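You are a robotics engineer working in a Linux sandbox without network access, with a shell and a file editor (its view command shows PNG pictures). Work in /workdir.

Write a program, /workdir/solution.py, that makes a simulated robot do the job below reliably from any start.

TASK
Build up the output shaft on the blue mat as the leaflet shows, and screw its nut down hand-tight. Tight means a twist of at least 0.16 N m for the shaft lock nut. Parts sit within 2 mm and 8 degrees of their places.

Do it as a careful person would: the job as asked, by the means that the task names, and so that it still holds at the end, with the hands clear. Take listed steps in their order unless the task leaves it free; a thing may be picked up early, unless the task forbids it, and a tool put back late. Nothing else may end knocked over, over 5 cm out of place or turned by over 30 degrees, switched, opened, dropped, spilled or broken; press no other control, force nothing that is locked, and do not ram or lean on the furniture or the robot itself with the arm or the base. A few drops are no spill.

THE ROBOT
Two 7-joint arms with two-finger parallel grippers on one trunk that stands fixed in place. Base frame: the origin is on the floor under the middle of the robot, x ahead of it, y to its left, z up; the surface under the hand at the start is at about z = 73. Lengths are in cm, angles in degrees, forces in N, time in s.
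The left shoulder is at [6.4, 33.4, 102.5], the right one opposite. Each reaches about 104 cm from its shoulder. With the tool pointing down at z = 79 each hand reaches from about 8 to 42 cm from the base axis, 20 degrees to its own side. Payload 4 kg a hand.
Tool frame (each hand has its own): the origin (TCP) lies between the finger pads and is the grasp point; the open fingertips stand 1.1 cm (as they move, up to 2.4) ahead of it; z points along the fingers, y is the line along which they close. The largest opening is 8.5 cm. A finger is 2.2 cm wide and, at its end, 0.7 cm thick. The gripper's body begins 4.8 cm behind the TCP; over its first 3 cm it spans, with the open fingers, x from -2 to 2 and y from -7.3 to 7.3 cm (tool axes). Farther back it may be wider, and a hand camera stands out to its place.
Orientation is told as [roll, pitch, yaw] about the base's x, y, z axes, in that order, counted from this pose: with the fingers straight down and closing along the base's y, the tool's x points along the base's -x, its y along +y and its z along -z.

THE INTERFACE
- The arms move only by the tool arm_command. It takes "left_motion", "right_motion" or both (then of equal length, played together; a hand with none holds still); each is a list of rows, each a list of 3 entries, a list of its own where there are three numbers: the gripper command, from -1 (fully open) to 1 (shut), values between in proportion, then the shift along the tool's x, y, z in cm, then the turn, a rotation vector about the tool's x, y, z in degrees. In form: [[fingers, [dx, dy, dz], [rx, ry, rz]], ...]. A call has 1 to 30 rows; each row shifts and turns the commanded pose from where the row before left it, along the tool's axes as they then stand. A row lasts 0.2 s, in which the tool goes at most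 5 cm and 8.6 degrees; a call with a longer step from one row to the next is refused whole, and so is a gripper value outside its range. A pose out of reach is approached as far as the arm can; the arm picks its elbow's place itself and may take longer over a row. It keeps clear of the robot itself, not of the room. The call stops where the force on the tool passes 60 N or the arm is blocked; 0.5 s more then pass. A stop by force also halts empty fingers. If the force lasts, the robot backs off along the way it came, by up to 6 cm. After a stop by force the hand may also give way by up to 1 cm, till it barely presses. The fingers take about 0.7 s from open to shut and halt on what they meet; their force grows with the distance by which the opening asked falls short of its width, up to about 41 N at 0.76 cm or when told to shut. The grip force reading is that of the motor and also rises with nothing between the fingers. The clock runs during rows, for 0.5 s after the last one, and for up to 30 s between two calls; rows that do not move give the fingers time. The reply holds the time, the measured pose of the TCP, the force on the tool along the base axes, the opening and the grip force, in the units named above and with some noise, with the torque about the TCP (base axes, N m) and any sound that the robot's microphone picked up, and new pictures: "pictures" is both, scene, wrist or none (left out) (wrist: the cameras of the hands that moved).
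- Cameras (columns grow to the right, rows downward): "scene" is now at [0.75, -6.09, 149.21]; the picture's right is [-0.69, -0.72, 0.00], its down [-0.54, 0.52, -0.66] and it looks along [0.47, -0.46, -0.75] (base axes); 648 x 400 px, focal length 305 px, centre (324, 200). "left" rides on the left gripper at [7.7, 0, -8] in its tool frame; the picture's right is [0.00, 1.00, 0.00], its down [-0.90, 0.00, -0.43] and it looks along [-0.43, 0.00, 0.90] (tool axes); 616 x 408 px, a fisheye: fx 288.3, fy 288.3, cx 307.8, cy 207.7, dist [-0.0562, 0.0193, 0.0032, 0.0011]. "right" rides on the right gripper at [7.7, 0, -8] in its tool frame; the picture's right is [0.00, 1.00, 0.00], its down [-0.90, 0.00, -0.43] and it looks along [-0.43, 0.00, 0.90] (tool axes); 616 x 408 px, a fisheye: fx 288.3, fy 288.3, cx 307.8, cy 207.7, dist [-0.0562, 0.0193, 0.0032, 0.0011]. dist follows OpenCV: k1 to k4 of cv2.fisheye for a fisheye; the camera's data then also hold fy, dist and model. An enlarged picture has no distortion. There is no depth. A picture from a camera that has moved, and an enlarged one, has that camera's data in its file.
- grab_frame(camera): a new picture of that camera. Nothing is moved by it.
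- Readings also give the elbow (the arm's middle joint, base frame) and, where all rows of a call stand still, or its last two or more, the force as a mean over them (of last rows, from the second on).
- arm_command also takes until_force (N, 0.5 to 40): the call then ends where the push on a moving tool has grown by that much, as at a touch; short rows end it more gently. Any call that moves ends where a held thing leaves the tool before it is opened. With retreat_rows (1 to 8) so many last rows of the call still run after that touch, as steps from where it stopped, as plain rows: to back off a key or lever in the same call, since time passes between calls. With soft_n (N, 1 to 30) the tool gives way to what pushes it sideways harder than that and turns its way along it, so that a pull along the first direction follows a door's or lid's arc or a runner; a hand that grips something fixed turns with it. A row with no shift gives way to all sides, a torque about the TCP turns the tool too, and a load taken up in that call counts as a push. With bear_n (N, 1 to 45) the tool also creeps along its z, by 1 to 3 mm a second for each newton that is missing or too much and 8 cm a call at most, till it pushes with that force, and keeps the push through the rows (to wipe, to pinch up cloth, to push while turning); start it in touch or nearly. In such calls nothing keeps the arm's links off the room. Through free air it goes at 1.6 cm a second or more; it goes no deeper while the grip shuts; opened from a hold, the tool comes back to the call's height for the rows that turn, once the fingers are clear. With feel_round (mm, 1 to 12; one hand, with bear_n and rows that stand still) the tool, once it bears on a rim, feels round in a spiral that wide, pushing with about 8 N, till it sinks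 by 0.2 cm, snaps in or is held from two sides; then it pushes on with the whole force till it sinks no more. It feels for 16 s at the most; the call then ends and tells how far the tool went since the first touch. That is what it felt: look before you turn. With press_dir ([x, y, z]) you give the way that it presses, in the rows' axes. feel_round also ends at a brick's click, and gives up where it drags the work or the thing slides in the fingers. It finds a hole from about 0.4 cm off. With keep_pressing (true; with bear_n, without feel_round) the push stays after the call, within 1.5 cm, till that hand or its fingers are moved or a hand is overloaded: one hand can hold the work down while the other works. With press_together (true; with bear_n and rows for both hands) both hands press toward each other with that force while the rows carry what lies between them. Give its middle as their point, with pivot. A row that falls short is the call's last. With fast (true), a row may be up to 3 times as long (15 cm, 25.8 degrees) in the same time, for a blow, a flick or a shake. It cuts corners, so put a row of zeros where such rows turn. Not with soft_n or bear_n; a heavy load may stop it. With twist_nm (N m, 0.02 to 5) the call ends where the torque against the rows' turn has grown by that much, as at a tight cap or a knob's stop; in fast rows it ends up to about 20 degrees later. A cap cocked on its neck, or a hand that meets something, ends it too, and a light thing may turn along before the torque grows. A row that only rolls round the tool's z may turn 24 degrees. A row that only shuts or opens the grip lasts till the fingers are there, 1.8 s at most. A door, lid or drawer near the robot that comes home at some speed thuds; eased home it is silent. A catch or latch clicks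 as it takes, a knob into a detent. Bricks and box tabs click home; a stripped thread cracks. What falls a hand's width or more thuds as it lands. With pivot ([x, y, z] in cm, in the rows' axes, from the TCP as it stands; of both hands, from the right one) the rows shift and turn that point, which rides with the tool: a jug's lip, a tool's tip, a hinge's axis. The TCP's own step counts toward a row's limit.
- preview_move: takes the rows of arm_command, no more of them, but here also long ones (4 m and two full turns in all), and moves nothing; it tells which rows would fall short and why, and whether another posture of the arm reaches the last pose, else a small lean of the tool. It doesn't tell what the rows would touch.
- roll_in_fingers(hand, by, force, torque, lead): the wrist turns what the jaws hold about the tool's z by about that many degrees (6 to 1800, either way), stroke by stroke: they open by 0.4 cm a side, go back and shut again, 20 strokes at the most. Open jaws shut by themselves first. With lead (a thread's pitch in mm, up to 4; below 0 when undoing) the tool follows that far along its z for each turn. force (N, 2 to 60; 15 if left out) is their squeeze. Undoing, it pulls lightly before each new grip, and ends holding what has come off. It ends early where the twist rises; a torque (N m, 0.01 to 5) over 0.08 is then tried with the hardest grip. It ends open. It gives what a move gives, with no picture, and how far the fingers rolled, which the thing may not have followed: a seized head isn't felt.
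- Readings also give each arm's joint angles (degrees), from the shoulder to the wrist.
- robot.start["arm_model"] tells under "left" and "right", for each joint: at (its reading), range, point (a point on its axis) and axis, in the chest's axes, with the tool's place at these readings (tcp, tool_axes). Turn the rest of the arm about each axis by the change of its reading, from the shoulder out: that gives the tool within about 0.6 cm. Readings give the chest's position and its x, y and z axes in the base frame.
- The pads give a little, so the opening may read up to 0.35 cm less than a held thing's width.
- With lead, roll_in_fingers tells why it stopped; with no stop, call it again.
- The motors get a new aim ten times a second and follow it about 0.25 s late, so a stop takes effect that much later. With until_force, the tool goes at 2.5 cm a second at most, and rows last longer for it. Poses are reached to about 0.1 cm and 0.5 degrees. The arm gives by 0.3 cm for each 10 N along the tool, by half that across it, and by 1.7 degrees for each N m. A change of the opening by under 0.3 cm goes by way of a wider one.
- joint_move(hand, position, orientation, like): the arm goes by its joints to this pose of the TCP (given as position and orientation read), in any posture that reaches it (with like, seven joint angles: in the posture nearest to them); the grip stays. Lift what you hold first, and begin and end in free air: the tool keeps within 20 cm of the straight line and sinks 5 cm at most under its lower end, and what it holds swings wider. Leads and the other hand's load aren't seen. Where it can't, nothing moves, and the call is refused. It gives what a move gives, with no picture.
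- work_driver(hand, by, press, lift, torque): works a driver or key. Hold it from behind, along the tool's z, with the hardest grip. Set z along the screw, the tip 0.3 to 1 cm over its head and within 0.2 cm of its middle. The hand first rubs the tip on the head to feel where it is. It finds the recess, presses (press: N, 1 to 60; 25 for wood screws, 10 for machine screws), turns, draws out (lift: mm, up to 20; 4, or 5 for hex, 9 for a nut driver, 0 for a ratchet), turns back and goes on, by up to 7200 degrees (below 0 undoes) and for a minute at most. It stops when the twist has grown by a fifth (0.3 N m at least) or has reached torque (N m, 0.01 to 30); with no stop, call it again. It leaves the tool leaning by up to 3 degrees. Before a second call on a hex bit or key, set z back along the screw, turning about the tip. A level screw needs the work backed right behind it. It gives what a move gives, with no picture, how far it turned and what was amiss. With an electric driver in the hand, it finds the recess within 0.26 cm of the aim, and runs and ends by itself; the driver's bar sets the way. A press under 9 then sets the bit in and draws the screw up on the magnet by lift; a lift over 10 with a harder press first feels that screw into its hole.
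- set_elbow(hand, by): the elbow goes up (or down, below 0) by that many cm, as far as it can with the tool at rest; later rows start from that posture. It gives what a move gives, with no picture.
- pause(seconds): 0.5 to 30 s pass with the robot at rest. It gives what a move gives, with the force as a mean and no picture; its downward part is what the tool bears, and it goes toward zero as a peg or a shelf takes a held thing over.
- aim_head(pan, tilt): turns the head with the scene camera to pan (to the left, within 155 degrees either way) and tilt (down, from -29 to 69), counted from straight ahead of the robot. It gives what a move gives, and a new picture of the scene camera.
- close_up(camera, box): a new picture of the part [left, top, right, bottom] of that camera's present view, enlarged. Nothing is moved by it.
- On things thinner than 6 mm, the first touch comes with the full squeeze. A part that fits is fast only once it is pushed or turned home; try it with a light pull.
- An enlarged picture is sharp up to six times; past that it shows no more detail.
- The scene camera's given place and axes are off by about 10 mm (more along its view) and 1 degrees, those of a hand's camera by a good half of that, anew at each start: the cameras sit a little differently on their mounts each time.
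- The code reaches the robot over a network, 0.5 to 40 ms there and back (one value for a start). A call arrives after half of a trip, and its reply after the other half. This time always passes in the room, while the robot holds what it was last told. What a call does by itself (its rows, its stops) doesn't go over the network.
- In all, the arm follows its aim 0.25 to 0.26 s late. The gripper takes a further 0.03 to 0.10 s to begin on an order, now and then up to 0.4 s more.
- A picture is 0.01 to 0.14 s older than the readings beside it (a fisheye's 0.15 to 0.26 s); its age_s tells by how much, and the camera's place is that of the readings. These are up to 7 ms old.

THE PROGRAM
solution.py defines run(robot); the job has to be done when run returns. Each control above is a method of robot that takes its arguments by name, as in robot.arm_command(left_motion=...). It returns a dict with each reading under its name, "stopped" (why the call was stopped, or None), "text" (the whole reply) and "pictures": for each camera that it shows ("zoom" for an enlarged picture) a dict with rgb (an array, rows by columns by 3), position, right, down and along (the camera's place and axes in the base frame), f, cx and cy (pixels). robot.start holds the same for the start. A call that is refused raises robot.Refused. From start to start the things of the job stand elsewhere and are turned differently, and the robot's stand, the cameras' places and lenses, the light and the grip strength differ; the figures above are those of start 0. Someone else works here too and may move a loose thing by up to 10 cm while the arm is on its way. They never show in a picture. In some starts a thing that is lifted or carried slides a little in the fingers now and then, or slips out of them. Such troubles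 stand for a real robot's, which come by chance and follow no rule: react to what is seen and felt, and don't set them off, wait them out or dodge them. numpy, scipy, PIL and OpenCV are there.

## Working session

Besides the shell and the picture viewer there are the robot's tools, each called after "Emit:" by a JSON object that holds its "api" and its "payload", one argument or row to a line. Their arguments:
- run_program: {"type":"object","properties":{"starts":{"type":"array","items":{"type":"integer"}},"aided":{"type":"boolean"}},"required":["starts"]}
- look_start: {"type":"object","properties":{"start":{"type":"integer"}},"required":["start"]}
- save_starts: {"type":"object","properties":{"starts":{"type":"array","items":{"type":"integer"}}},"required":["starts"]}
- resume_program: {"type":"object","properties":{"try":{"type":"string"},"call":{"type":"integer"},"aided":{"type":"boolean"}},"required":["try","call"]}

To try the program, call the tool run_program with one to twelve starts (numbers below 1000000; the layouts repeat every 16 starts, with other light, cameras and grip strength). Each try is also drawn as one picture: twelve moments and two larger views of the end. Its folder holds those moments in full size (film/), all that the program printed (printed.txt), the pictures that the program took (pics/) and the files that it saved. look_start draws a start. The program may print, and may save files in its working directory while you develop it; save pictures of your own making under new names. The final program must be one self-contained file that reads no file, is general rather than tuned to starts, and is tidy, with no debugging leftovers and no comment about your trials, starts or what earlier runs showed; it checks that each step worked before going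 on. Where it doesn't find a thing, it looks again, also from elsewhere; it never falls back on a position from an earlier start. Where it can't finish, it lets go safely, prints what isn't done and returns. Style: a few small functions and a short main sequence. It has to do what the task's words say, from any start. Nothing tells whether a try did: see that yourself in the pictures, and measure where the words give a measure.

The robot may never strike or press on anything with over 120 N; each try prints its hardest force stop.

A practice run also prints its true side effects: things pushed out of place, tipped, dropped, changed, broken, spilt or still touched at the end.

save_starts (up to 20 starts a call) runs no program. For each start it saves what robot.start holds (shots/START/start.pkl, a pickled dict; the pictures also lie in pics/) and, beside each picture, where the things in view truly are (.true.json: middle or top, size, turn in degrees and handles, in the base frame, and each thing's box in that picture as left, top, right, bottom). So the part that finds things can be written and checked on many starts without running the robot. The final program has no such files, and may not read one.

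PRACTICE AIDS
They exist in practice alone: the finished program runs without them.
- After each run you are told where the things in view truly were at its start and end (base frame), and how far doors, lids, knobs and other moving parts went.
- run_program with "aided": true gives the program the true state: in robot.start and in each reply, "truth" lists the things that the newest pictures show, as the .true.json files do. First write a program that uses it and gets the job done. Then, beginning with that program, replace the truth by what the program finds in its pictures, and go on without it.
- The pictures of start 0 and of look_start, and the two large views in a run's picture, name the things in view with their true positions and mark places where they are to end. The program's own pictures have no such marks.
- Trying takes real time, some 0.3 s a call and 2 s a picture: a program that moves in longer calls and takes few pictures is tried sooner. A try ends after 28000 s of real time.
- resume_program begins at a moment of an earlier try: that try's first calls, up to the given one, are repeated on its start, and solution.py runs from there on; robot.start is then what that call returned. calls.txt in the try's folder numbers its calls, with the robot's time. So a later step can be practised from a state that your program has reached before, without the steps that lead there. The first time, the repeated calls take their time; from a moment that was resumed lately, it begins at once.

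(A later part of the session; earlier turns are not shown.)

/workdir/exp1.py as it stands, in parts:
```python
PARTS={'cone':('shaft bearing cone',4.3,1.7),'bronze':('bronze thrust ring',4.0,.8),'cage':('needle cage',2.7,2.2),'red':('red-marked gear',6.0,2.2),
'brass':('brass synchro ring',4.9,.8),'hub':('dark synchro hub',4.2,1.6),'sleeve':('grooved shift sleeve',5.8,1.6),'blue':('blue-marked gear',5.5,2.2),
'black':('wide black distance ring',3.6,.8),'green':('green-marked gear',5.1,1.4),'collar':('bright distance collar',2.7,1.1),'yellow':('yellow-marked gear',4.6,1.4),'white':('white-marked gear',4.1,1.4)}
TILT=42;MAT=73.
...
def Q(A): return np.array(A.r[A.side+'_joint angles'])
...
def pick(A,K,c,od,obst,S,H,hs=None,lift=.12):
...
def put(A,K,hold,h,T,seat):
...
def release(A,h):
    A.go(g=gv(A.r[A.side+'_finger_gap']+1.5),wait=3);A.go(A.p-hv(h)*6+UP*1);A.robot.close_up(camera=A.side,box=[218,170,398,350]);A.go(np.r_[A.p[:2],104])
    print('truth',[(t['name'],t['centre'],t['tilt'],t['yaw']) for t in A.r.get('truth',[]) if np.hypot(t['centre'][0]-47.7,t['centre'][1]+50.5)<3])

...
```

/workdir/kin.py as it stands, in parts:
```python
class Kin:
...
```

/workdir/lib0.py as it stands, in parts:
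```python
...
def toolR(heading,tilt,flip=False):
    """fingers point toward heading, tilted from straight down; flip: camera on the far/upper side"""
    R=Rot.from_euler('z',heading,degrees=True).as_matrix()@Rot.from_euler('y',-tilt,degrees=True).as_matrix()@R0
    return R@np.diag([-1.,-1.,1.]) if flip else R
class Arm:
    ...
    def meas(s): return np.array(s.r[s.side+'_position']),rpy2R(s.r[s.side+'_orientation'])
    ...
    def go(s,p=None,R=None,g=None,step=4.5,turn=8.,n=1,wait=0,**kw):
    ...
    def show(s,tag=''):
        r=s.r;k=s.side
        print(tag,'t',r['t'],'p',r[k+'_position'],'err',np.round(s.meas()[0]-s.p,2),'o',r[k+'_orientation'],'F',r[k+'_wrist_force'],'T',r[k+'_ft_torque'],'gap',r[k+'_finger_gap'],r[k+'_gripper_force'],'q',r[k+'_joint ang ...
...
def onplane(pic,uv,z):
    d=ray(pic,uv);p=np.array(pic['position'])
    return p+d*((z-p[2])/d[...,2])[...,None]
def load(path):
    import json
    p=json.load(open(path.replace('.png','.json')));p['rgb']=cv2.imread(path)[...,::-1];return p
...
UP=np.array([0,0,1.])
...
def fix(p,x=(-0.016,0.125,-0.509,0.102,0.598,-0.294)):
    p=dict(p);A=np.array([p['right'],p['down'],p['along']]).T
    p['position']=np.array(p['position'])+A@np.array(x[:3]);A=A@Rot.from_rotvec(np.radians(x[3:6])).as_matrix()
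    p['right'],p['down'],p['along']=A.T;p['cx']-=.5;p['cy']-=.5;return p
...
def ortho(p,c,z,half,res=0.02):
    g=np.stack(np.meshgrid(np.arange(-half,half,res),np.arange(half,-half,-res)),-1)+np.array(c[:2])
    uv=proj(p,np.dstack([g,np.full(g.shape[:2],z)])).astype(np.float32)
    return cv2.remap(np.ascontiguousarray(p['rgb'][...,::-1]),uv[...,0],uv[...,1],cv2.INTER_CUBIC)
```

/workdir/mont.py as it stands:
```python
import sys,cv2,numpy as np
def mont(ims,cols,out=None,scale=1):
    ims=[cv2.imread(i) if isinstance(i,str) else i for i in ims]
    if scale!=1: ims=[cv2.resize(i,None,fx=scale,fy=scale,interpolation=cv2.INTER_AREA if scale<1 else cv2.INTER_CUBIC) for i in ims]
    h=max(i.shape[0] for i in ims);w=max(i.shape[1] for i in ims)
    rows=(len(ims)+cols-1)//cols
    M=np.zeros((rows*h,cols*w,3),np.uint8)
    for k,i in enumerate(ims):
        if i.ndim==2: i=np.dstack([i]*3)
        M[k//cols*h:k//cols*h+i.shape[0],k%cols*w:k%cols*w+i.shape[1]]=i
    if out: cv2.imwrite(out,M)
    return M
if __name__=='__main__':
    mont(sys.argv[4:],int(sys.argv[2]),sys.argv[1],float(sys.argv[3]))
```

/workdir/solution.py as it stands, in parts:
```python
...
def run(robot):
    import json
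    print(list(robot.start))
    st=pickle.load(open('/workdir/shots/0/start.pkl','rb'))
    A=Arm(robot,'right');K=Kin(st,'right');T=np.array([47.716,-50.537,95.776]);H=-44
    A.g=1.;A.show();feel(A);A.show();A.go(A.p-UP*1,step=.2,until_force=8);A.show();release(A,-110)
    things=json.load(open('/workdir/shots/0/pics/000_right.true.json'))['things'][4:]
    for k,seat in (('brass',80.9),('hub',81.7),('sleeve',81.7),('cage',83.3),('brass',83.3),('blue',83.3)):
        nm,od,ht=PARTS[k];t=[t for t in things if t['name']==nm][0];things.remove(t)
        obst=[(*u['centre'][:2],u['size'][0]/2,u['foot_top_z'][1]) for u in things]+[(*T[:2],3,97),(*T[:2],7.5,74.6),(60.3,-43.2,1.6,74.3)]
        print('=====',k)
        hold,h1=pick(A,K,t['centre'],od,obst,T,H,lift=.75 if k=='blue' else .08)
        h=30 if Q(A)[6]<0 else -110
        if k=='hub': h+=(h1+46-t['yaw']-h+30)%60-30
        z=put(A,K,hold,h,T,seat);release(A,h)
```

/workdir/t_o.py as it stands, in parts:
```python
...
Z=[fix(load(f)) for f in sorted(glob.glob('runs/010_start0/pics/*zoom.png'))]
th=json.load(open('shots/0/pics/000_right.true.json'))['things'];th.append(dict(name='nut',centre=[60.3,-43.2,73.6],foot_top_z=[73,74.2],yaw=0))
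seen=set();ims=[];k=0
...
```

```bash
cd /workdir; D=$(ls -d runs/* | tail -1); cut -c1-420 $D/printed.txt | sed 's/ q \[.*//; s/ p \[[^]]*\]//; s/ err \[[^]]*\]//; s/ T \[[^]]*\]//; s/STOP.*/STOP/' | grep -v '^down\|^lifted\|^truth' | head -90; P=$D/pics; python3 mont.py v/a.png 6 .5 $(ls $P/*zoom.png | tail -24)
```

```text
['stopped', 'text', 't', 'left_position', 'left_orientation', 'left_wrist_force', 'left_mean force', 'left_ft_torque', 'left_finger_gap', 'left_gripper_force', 'left_joint angles', 'left_elbow', 'right_position', 'right_orientation', 'right_wrist_force', 'right_mean force', 'right_ft_torque', 'right_finger_gap', 'right_gripper_force', 'right_joint angles', 'right_elbow', 'chest position', 'chest axes', 'head pan, til
 t 135.8 o [-0.1, -42.1, -110.0] F [0.3, 0.6, -2.3] gap 6.0 40.7
   FEEL stopped in row 3 (right hand): it sank and bears again, or is held from two sides; the commanded pose is now the measured one ['stopped in row 3 (right hand): it sank and bears again, or is held from two sides; the commanded pose is now the measured one']
 t 139.9 o [0.2, -42.4, -110.1] F [0.5, 0.5, -0.7] gap 6.0 40.7
STOP
 t 141.2 o [0.2, -42.4, -110.2] F [0.3, 0.0, 0.2] gap 6.0 40.6
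===== brass
pick heading 31 clear 4.7 score 35.0 [-102.   16.  -18.  105.  -33.   81.  -53.]
shut t 159.4 o [0.0, -41.9, 30.8] F [0.4, -0.2, -0.4] gap 4.77 40.6
 ring at [-0.03, 0.01, 93.0] t 167.9 o [0.1, -42.1, 29.9] F [0.3, -0.3, -0.2] gap 4.77 40.6
 ring at [0.09, 0.09, 85.03] t 171.6 o [0.1, -42.1, 29.9] F [-1.7, -0.9, -0.8] gap 4.77 40.6
 ring at [-0.03, 0.04, 83.35] t 172.9 o [0.1, -42.1, 29.9] F [-0.7, 0.1, 0.1] gap 4.77 40.6
STOP
 ring at [0.0, 0.09, 80.9] t 176.8 o [0.1, -42.3, 30.0] F [0.1, 0.4, 1.0] gap 4.77 40.2
===== hub
pick heading -89 clear 6.1 score 35.0 [43. 38. 22. 71. 25. 91. 64.]
shut t 196.1 o [0.0, -41.9, -88.8] F [-0.5, 0.7, 0.6] gap 4.16 40.7
 ring at [0.03, 0.01, 92.91] t 204.2 o [0.0, -42.1, -95.0] F [1.2, -2.3, -0.7] gap 4.16 40.1
 ring at [0.0, -0.02, 85.09] t 207.9 o [0.0, -42.0, -94.9] F [3.8, -0.1, -0.1] gap 4.16 40.2
 ring at [0.02, 0.0, 84.21] t 208.8 o [0.0, -42.0, -95.0] F [2.7, 0.0, 0.0] gap 4.16 40.7
STOP
 ring at [0.02, 0.0, 81.7] t 212.6 o [-0.1, -42.1, -95.0] F [0.8, -0.4, 1.1] gap 4.16 40.1
===== sleeve
pick heading 31 clear 2.5 score 35.0 [-90.  16. -24. 106. -38.  70. -66.]
shut t 231.4 o [0.0, -41.9, 31.0] F [-0.3, -0.4, -0.8] gap 5.77 39.8
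 ring at [-0.03, -0.04, 93.03] t 239.4 o [0.3, -42.0, 29.7] F [-0.5, -0.3, -1.1] gap 5.77 40.8
 ring at [-0.06, -0.01, 84.91] t 243.3 o [0.3, -42.0, 29.7] F [0.7, -1.0, -0.8] gap 5.77 40.4
 ring at [-0.1, -0.06, 84.21] t 244.2 o [0.3, -42.0, 29.7] F [0.6, 0.1, -1.2] gap 5.77 40.3
STOP
 ring at [-0.09, -0.04, 81.67] t 248.1 o [0.0, -42.0, 30.0] F [-1.3, 0.0, 1.1] gap 5.77 40.7
===== cage
pick heading 1 clear 2.5 score 35.0 [-87.  24. -20.  95. -40.  54. -88.]
shut t 261.1 o [-0.2, -42.0, 1.1] F [-0.6, -0.6, -0.4] gap 2.59 41.0
 ring at [0.03, 0.01, 93.06] t 268.9 o [0.3, -42.0, 29.7] F [0.1, 0.2, -0.2] gap 2.59 41.0
 ring at [0.01, -0.0, 85.78] t 272.4 o [0.3, -42.0, 29.6] F [1.0, 1.3, 0.0] gap 2.59 40.9
STOP
 ring at [0.03, 0.01, 83.33] t 276.2 o [0.0, -42.1, 29.9] F [0.1, 0.4, 1.3] gap 2.59 40.6
===== brass
pick heading -74 clear 2.7 score 35.0 [24. 51. 17. 43. 29. 86. 90.]
shut t 296.3 o [0.0, -42.0, -73.8] F [-0.6, 0.1, -0.4] gap 4.86 41.1
 ring at [-0.01, -0.06, 93.03] t 305.3 o [0.1, -42.0, -110.0] F [-0.4, 0.3, -0.3] gap 4.86 40.2
 ring at [-0.01, 0.01, 85.74] t 308.8 o [0.1, -42.0, -110.0] F [-0.1, 0.0, 0.3] gap 4.86 40.6
STOP
 ring at [-0.07, -0.09, 83.29] t 312.6 o [0.1, -42.0, -110.0] F [-0.1, -0.1, 1.1] gap 4.86 40.7
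===== blue
pick heading -104 clear 0.9 score 29.0 [ 31.  13.  20. 109.  34.  80.  54.]
shut t 325.7 o [-0.2, -42.0, -103.7] F [0.6, 0.1, -0.1] gap 5.47 40.6
 ring at [0.04, -0.03, 92.94] t 333.7 o [0.1, -42.2, -109.9] F [-0.5, -0.4, -1.6] gap 5.47 40.5
 ring at [-0.01, -0.01, 85.82] t 337.2 o [0.0, -42.2, -109.8] F [0.6, 0.3, -2.2] gap 5.47 41.1
STOP
 ring at [0.01, 0.07, 83.32] t 341.1 o [0.0, -42.2, -109.8] F [-0.4, 0.4, 0.2] gap 5.47 40.4
```

View /workdir/v/a.png

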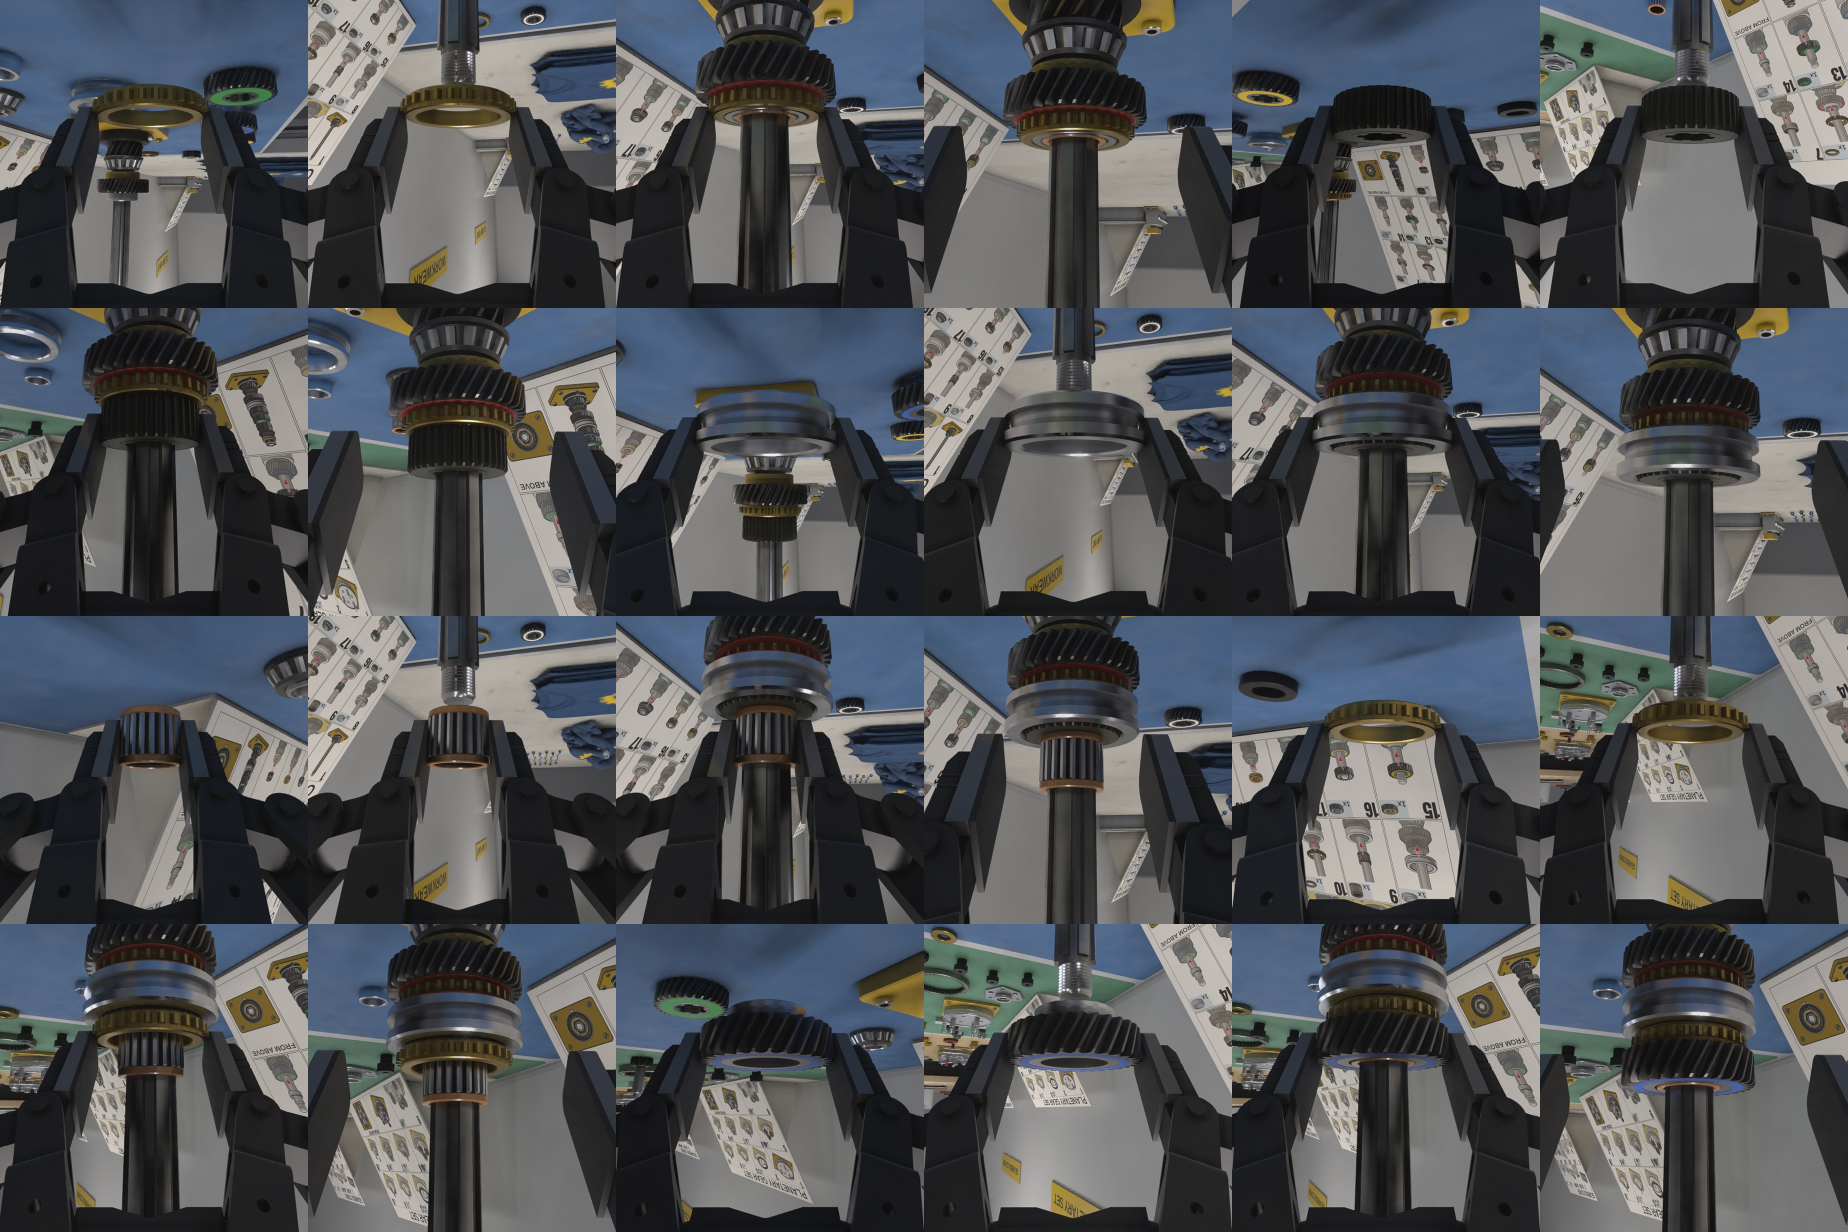

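```bash
cd /workdir; tail -1 runs/011_start0/calls.txt; python3 - <<'E'
from lib0 import *
p=fix(load('runs/003_start0/pics/047_right.png'));print(onplane(p,[64,1385-1232],73.8),onplane(p,[110,1433-1232],73.8))
E
cat > body.py <<'E'
def run(robot):
    import json
    st=pickle.load(open('/workdir/shots/0/start.pkl','rb'))
    A=Arm(robot,'right');K=Kin(st,'right');T=np.array([47.716,-50.537,95.776]);H=-44
    things=json.load(open('/workdir/shots/0/pics/000_right.true.json'))['things'][10:]
    things.append(dict(name='bronze thrust ring',centre=B2,size=[4,4,.8],foot_top_z=[73,73.8]))
    for k,seat in (('black',85.5),('green',86.3),('collar',87.7),('yellow',88.8),('white',90.2),('cone',91.6),('bronze',93.3)):
        nm,od,ht=PARTS[k];t=[t for t in things if t['name']==nm][0];things.remove(t)
        obst=[(*u['centre'][:2],u['size'][0]/2,u['foot_top_z'][1]) for u in things]+[(*T[:2],3,97),(*T[:2],7.5,74.6),(60.3,-43.2,1.6,74.3)]
        print('=====',k)
        hold,h1=pick(A,K,t['centre'],od,obst,T,H,lift=.08)
        h=30 if Q(A)[6]<0 else -110
        if k in('green','yellow','white'): h+=(h1+46-t['yaw']-h+30)%60-30+{'green':0,'yellow':3,'white':7}[k]
        z=put(A,K,hold,h,T,seat)
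        if k=='white':
            for d in range(5):
                if z<seat+.2: break
                h-=2;R=toolR(h,TILT);A.go(np.r_[T[:2],z]-R@hold,R)
                A.go(A.p+UP*(seat-.4-z),step=.5,until_force=8);pm,Rm=A.meas();z=(pm+Rm@hold)[2];A.show('turned %d %.2f'%(d,z))
        release(A,h)
E
python3 - <<'E'
from lib0 import *
p=fix(load('/workdir/runs/003_start0/pics/057_right.png'));
print(ortho(p,[21,-68],73.8,4).shape);cv2.imwrite('/workdir/v/a.png',np.hstack([ortho(fix(load('/workdir/runs/003_start0/pics/%s_right.png'%n)),[21,-68],73.8,8,.04) for n in ('057','063')]))
E
```

```text
223 345.0 s arm_command
[ 18.0330744  -69.83124831  73.8       ] [ 28.28852505 -70.29262732  73.8       ]
(400, 400, 3)
```

View /workdir/v/a.png

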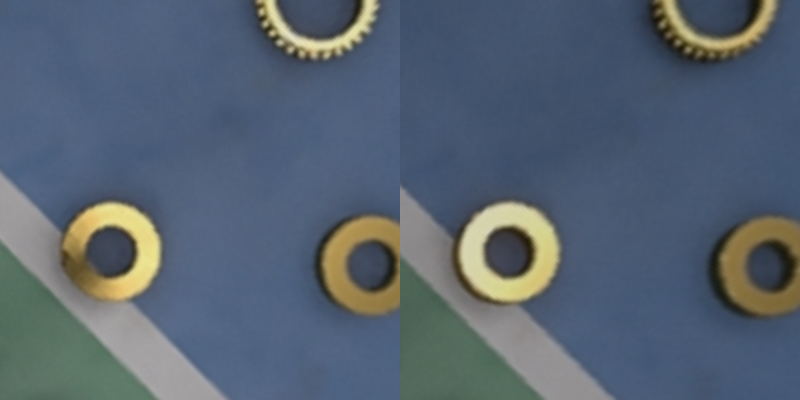

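```bash
cd /workdir; ls; cat lib0.py kin.py exp1.py body.py
```

```text
body.py
exp1.py
kin.py
lib0.py
mont.py
pics
runs
shots
solution.py
start0
t_ba.py
t_o.py
v
import numpy as np, cv2, pickle
from scipy.spatial.transform import Rotation as Rot
R0=np.diag([-1.,1.,-1.])
def rpy2R(o): return Rot.from_euler('xyz',o,degrees=True).as_matrix()@R0
def R2rpy(R): return Rot.from_matrix(R@R0).as_euler('xyz',degrees=True)
def toolR(heading,tilt,flip=False):
    """fingers point toward heading, tilted from straight down; flip: camera on the far/upper side"""
    R=Rot.from_euler('z',heading,degrees=True).as_matrix()@Rot.from_euler('y',-tilt,degrees=True).as_matrix()@R0
    return R@np.diag([-1.,-1.,1.]) if flip else R
class Arm:
    def __init__(s,robot,side):
        s.robot,s.side=robot,side; s.r=robot.start; s.g=-1.; s.sync()
    def meas(s): return np.array(s.r[s.side+'_position']),rpy2R(s.r[s.side+'_orientation'])
    def sync(s): s.p,s.R=s.meas()
    def rows(s,p,R,g,step=4.5,turn=8.,n=1):
        rv=Rot.from_matrix(s.R.T@R).as_rotvec()
        n=int(max(n,np.ceil(np.linalg.norm(p-s.p)/step),np.ceil(np.degrees(np.linalg.norm(rv))/turn)))
        out=[];Rk=s.R
        for k in range(n):
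            out.append([float(g),(Rk.T@(p-s.p)/n).tolist(),np.degrees(rv/n).tolist()])
            Rk=Rk@Rot.from_rotvec(rv/n).as_matrix()
        return out
    def cmd(s,rows,**kw):
        s.r=s.robot.arm_command(**{s.side+'_motion':rows},**kw); return s.r
    def go(s,p=None,R=None,g=None,step=4.5,turn=8.,n=1,wait=0,**kw):
        p=s.p if p is None else np.array(p,float); R=s.R if R is None else R
        if g is not None: s.g=g
        rows=s.rows(p,R,s.g,step,turn,n)+[[float(s.g),[0,0,0],[0,0,0]]]*wait
        for i in range(0,len(rows),30):
            s.cmd(rows[i:i+30],**kw)
            if s.r['stopped']: break
        if s.r['stopped']: print('STOP',s.r['stopped']); s.sync()
        else:
            s.p,s.R=p,R
            if np.linalg.norm(s.meas()[0]-p)>1.0: print('SHORT',s.r['text'][-400:]); raise RuntimeError('short')
        return s.r
    def show(s,tag=''):
        r=s.r;k=s.side
        print(tag,'t',r['t'],'p',r[k+'_position'],'err',np.round(s.meas()[0]-s.p,2),'o',r[k+'_orientation'],'F',r[k+'_wrist_force'],'T',r[k+'_ft_torque'],'gap',r[k+'_finger_gap'],r[k+'_gripper_force'],'q',r[k+'_joint angles'])
def ray(pic,uv):
    uv=np.asarray(uv,float)
    x=(uv[...,0]-pic['cx'])/pic['f']; y=(uv[...,1]-pic['cy'])/pic.get('fy',pic['f'])
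    if pic.get('model')=='fisheye':
        td=np.hypot(x,y)+1e-12;t=td.copy();k=pic['dist']
        for _ in range(8): t=td/(1+k[0]*t**2+k[1]*t**4+k[2]*t**6+k[3]*t**8)
        x,y,z=x/td*np.sin(t),y/td*np.sin(t),np.cos(t)
    else: z=np.ones_like(x)
    d=x[...,None]*np.array(pic['right'])+y[...,None]*np.array(pic['down'])+z[...,None]*np.array(pic['along'])
    return d/np.linalg.norm(d,axis=-1,keepdims=True)
def proj(pic,P):
    d=np.asarray(P,float)-np.array(pic['position'])
    x,y,z=d@np.array(pic['right']),d@np.array(pic['down']),d@np.array(pic['along'])
    if pic.get('model')=='fisheye':
        r=np.hypot(x,y)+1e-12;t=np.arctan2(r,z);k=pic['dist']
        s=t*(1+k[0]*t**2+k[1]*t**4+k[2]*t**6+k[3]*t**8)/r
    else: s=1/z
    return np.stack([pic['cx']+pic['f']*x*s,pic['cy']+pic.get('fy',pic['f'])*y*s],-1)
def onplane(pic,uv,z):
    d=ray(pic,uv);p=np.array(pic['position'])
    return p+d*((z-p[2])/d[...,2])[...,None]
def load(path):
    import json
    p=json.load(open(path.replace('.png','.json')));p['rgb']=cv2.imread(path)[...,::-1];return p
def tri(rays):
    A=np.zeros((3,3));b=np.zeros(3)
    for p,d in rays:
        M=np.eye(3)-np.outer(d,d);A+=M;b+=M@p
    return np.linalg.solve(A,b)

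def zoom_at(robot,cam,pic,P,half):
    u,v=proj(pic,P);h,w=pic['rgb'].shape[:2]
    return robot.close_up(camera=cam,box=[float(max(0,u-half)),float(max(0,v-half)),float(min(w,u+half)),float(min(h,v+half))])['pictures']['zoom']
def hv(h): return np.array([np.cos(np.radians(h)),np.sin(np.radians(h)),0.])
UP=np.array([0,0,1.])
CAM=np.array([7.7,0,-8.]);LOOK=np.array([-0.43,0,0.9])/np.hypot(.43,.9)
def jump(A,K,p,R):
    q=K.solve(np.array(p,float),R,np.array(A.r[A.side+'_joint angles']))
    if q is None: print('no ik',p);return False
    try: A.r=A.robot.joint_move(hand=A.side,position=[float(x) for x in p],orientation=R2rpy(R).tolist(),like=q.tolist())
    except A.robot.Refused as e: print('refused',e);return False
    A.p,A.R=np.array(p,float),R
    print('   q want',q.round(),A.r['stopped']);return True
def lookpose(C,h,t,d):
    R=toolR(h,t);return np.array(C)-R@(CAM+LOOK*d),R
def fix(p,x=(-0.016,0.125,-0.509,0.102,0.598,-0.294)):
    p=dict(p);A=np.array([p['right'],p['down'],p['along']]).T
    p['position']=np.array(p['position'])+A@np.array(x[:3]);A=A@Rot.from_rotvec(np.radians(x[3:6])).as_matrix()
    p['right'],p['down'],p['along']=A.T;p['cx']-=.5;p['cy']-=.5;return p
def tipz(g): return 1.1+np.sqrt(5.75**2-(g/2-.55)**2)-4.4
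def gv(gap): return float(np.clip(1-2*gap/8.5,-1,1))
def ortho(p,c,z,half,res=0.02):
    g=np.stack(np.meshgrid(np.arange(-half,half,res),np.arange(half,-half,-res)),-1)+np.array(c[:2])
    uv=proj(p,np.dstack([g,np.full(g.shape[:2],z)])).astype(np.float32)
    return cv2.remap(np.ascontiguousarray(p['rgb'][...,::-1]),uv[...,0],uv[...,1],cv2.INTER_CUBIC)
class Kin:
    def __init__(s,start,side):
        m=start['arm_model'][side]
        C=np.array(start['chest axes']).T;c=np.array(start['chest position'])
        s.at=np.array(m['at']);s.lim=np.array(m['range'])
        s.pt=np.array(m['point'])@C.T+c;s.ax=np.array(m['axis'])@C.T
        s.ax/=np.linalg.norm(s.ax,axis=1,keepdims=True)
        s.tcp=C@np.array(m['tcp'])+c;s.Rt=C@np.array(m['tool_axes']).T
    def fk(s,q):
        Rs=Rot.from_rotvec(s.ax*np.radians(np.asarray(q)-s.at)[:,None]).as_matrix()
        R=np.eye(3);t=np.zeros(3);P=np.empty((7,3));A=np.empty((7,3))
        for i in range(7):
            P[i]=R@s.pt[i]+t;A[i]=R@s.ax[i]
            t=t+R@(s.pt[i]-Rs[i]@s.pt[i]);R=R@Rs[i]
        return R@s.tcp+t,R@s.Rt,P,A
    def ik(s,p,R,q,it=60,pull=0.15):
        q=np.array(q,float);mid=s.lim.mean(1);half=np.diff(s.lim)[:,0]/2
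        for k in range(it):
            t,Rt,P,A=s.fk(q)
            e=np.r_[p-t,30*Rot.from_matrix(R@Rt.T).as_rotvec()]
            J=np.vstack([np.cross(A,t-P).T,30*A.T])
            Ji=J.T@np.linalg.inv(J@J.T+np.eye(6))
            z=-pull*((q-mid)/half)**7*(k<it-6)
            d=Ji@e+z-Ji@(J@z)
            d*=min(1,0.4/(np.abs(d).max()+1e-9))
            q=np.clip(q+np.degrees(d),s.lim[:,0],s.lim[:,1])
        return q,np.linalg.norm(e)
    def solve(s,p,R,near=None,fam=None):
        az=np.degrees(np.arctan2(*(p-s.pt[1])[1::-1]));best=None
        for q7 in ((-110,110) if fam is None else (110*fam,)):
          for sw in (-1,1):
            q0=np.array([0,35,0,85,0,50,q7],float)
            q0[0]=s.seed_q1(az);q0[2]=0
            q,e=s.ik(p,R,s.seed(az,sw*20,q7))
            m=np.min(np.minimum(q-s.lim[:,0],s.lim[:,1]-q))
            sc=min(m,25)+0.3*min(s.fk(q)[2][3][2]-125,0)-(0 if near is None else 0.02*np.abs(q-near).max())
            if e<.1 and q[5]>12 and q[6]*q7>-2000 and (best is None or sc>best[0]): best=(sc,q)
        return None if best is None else best[1]
    def seed_q1(s,az): return az*np.sign(s.ax[0][2])
    def seed(s,az,sw,q7): return np.array([s.seed_q1(az)+sw,35,sw,85,0,50,q7],float)
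PARTS={'cone':('shaft bearing cone',4.3,1.7),'bronze':('bronze thrust ring',4.0,.8),'cage':('needle cage',2.7,2.2),'red':('red-marked gear',6.0,2.2),
'brass':('brass synchro ring',4.9,.8),'hub':('dark synchro hub',4.2,1.6),'sleeve':('grooved shift sleeve',5.8,1.6),'blue':('blue-marked gear',5.5,2.2),
'black':('wide black distance ring',3.6,.8),'green':('green-marked gear',5.1,1.4),'collar':('bright distance collar',2.7,1.1),'yellow':('yellow-marked gear',4.6,1.4),'white':('white-marked gear',4.1,1.4)}
TILT=42;MAT=73.
def spheres(g):
    s=[(8.2,0,-9.1,1.9),(0,0,-11,4.2),(0,0,-16,4.2),(0,0,-21,4.2),(0,0,-26,4.5),(0,0,-31,5),(-4.2,0,-10,2.2)]
    for k in (-1,1): s+=[(5.5,3*k,-15.5,2.2),(0,k*(g/2+.3),tipz(g)-1,1.1),(0,k*(g/2+.8),-1.2,1.4),(0,k*(g/2+1.3),-4,2),(0,4*k,-7.5,2.2)]
    return np.array(s)
def clearance(p,R,g,obst,S,H):
    s=spheres(g);c=p+s[:,:3]@R.T;r=s[:,3];best=9
    for x,y,rad,top in obst:
        dh=np.hypot(c[:,0]-x,c[:,1]-y)-rad;dv=c[:,2]-top
        best=min(best,(np.where(dv>0,np.hypot(np.maximum(dh,0),dv),dh)-r).min())
    f=(c-S)@hv(H);l=(c-S)@hv(H+90)
    d=np.maximum((13+np.clip(c[:,2]-MAT,0,40)*.577-f)*.866,np.abs(l-4)-21)
    return min(best,(d-r).min())
def margin(K,q): return np.min(np.minimum(q-K.lim[:,0],K.lim[:,1]-q))
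def grip_pose(c,h,od,lift=.12,back=0.):
    R=toolR(h,TILT);return np.array([c[0],c[1],MAT+lift])+hv(h)*back-R@[1.1,0,tipz(od)],R
def plan(K,c,od,obst,S,H,hs=None):
    out=[]
    for h in (np.arange(H-120,H+121,15) if hs is None else hs):
        p,R=grip_pose(c,h,od);cl=clearance(p,R,od+1.2,obst,S,H)
        if cl<.3: continue
        q=K.solve(p,R)
        if q is None: continue
        q2,e=K.ik(np.r_[p[:2],104],R,q,30)
        if e>.1: continue
        out.append((min(cl,1.5)*10+min(margin(K,q),margin(K,q2),20),h,cl,q2))
    return max(out,key=lambda o:o[0])
def jm(A,p,R,q):
    A.r=A.robot.joint_move(hand=A.side,position=[float(x) for x in p],orientation=R2rpy(R).tolist(),like=q.tolist());A.p,A.R=np.array(p,float),R
def Q(A): return np.array(A.r[A.side+'_joint angles'])
def trim(A,p,R,n=2): jm(A,p,R,Q(A))
def travel(A,K,p,R,q):
    try: jm(A,p,R,q)
    except A.robot.Refused as e:
        print('via',e)
        for pp,RR,qq in ((A.p,A.R,Q(A)),(p,R,q)):
            Rv=toolR(np.degrees(np.arctan2(-RR[1,0],-RR[0,0])),0);qv,e=K.ik(pp,Rv,qq);jm(A,pp,Rv,qv)
        jm(A,p,R,q)
def F(A): return np.array(A.r[A.side+'_wrist_force'])
def pick(A,K,c,od,obst,S,H,hs=None,lift=.12):
    sc,h,cl,q=plan(K,c,od,obst,S,H,hs);print('pick heading',h,'clear',round(cl,1),'score',round(sc,1),q.round())
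    p,R=grip_pose(c,h,od,lift);travel(A,K,np.r_[p[:2],104],R,q)
    A.go(p+UP*3,g=gv(od+1.2));trim(A,p+UP*3,R);A.go(A.p-UP*2.7,step=1,until_force=8);trim(A,p,R,1);A.show('down')
    A.go(g=1.,wait=4);A.show('shut')
    pm,Rm=A.meas();hold=Rm.T@(np.array([c[0],c[1],MAT])-pm)
    A.go(A.p+UP*4,step=2);A.robot.close_up(camera=A.side,box=[188,150,428,390])
    A.go(np.r_[A.p[:2],104]);A.show('lifted')
    return hold,h
def put(A,K,hold,h,T,seat):
    R=toolR(h,TILT);p=np.r_[T[:2],T[2]+.5]-R@hold
    q=K.solve(p-UP*18,R,fam=np.sign(Q(A)[6]));q,e=K.ik(np.r_[p[:2],104],R,q,30);travel(A,K,np.r_[p[:2],104],R,q)
    A.go(p);trim(A,p,R);A.robot.close_up(camera=A.side,box=[188,150,428,390])
    def bottom(): pm,Rm=A.meas();return np.round(pm+Rm@hold-np.r_[T[:2],0],2).tolist()
    for z in (93.,max(seat+2.5,85),seat+2.5,seat-.6):
        if z>=bottom()[2]-.2: continue
        A.go(A.p+UP*(z-bottom()[2]),step=.5 if z>seat else .2,until_force=8);A.show(' ring at %s'%bottom())
        if A.r['stopped']: break
    for k in range(2):
        if bottom()[2]>seat+.12:
            feel(A);A.show(' felt %s'%bottom())
            if bottom()[2]>seat+.12: A.go(A.p+UP*(seat-.4-bottom()[2]),step=.5,until_force=8);A.show(' ring at %s'%bottom())
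    A.robot.close_up(camera=A.side,box=[188,150,428,390])
    return bottom()[2]
def release(A,h):
    A.go(g=gv(A.r[A.side+'_finger_gap']+1.5),wait=3);A.go(A.p-hv(h)*6+UP*1);A.robot.close_up(camera=A.side,box=[218,170,398,350]);A.go(np.r_[A.p[:2],104])
    print('truth',[(t['name'],t['centre'],t['tilt'],t['yaw']) for t in A.r.get('truth',[]) if np.hypot(t['centre'][0]-47.7,t['centre'][1]+50.5)<3])

def feel(A,n=10,w=2):
    A.cmd([[1.,[0,0,0],[0,0,0]]]*3,bear_n=n,feel_round=w,press_dir=(A.R.T@-UP).tolist());A.sync()
    print('   FEEL',A.r['stopped'],[l for l in A.r['text'].split('\n') if ': [' not in l and not l.startswith(('t:','left_','right_'))])
def run(robot):
    import json
    st=pickle.load(open('/workdir/shots/0/start.pkl','rb'))
    A=Arm(robot,'right');K=Kin(st,'right');T=np.array([47.716,-50.537,95.776]);H=-44
    things=json.load(open('/workdir/shots/0/pics/000_right.true.json'))['things'][10:]
    things.append(dict(name='bronze thrust ring',centre=B2,size=[4,4,.8],foot_top_z=[73,73.8]))
    for k,seat in (('black',85.5),('green',86.3),('collar',87.7),('yellow',88.8),('white',90.2),('cone',91.6),('bronze',93.3)):
        nm,od,ht=PARTS[k];t=[t for t in things if t['name']==nm][0];things.remove(t)
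        obst=[(*u['centre'][:2],u['size'][0]/2,u['foot_top_z'][1]) for u in things]+[(*T[:2],3,97),(*T[:2],7.5,74.6),(60.3,-43.2,1.6,74.3)]
        print('=====',k)
        hold,h1=pick(A,K,t['centre'],od,obst,T,H,lift=.08)
        h=30 if Q(A)[6]<0 else -110
        if k in('green','yellow','white'): h+=(h1+46-t['yaw']-h+30)%60-30+{'green':0,'yellow':3,'white':7}[k]
        z=put(A,K,hold,h,T,seat)
        if k=='white':
            for d in range(5):
                if z<seat+.2: break
                h-=2;R=toolR(h,TILT);A.go(np.r_[T[:2],z]-R@hold,R)
                A.go(A.p+UP*(seat-.4-z),step=.5,until_force=8);pm,Rm=A.meas();z=(pm+Rm@hold)[2];A.show('turned %d %.2f'%(d,z))
        release(A,h)
```

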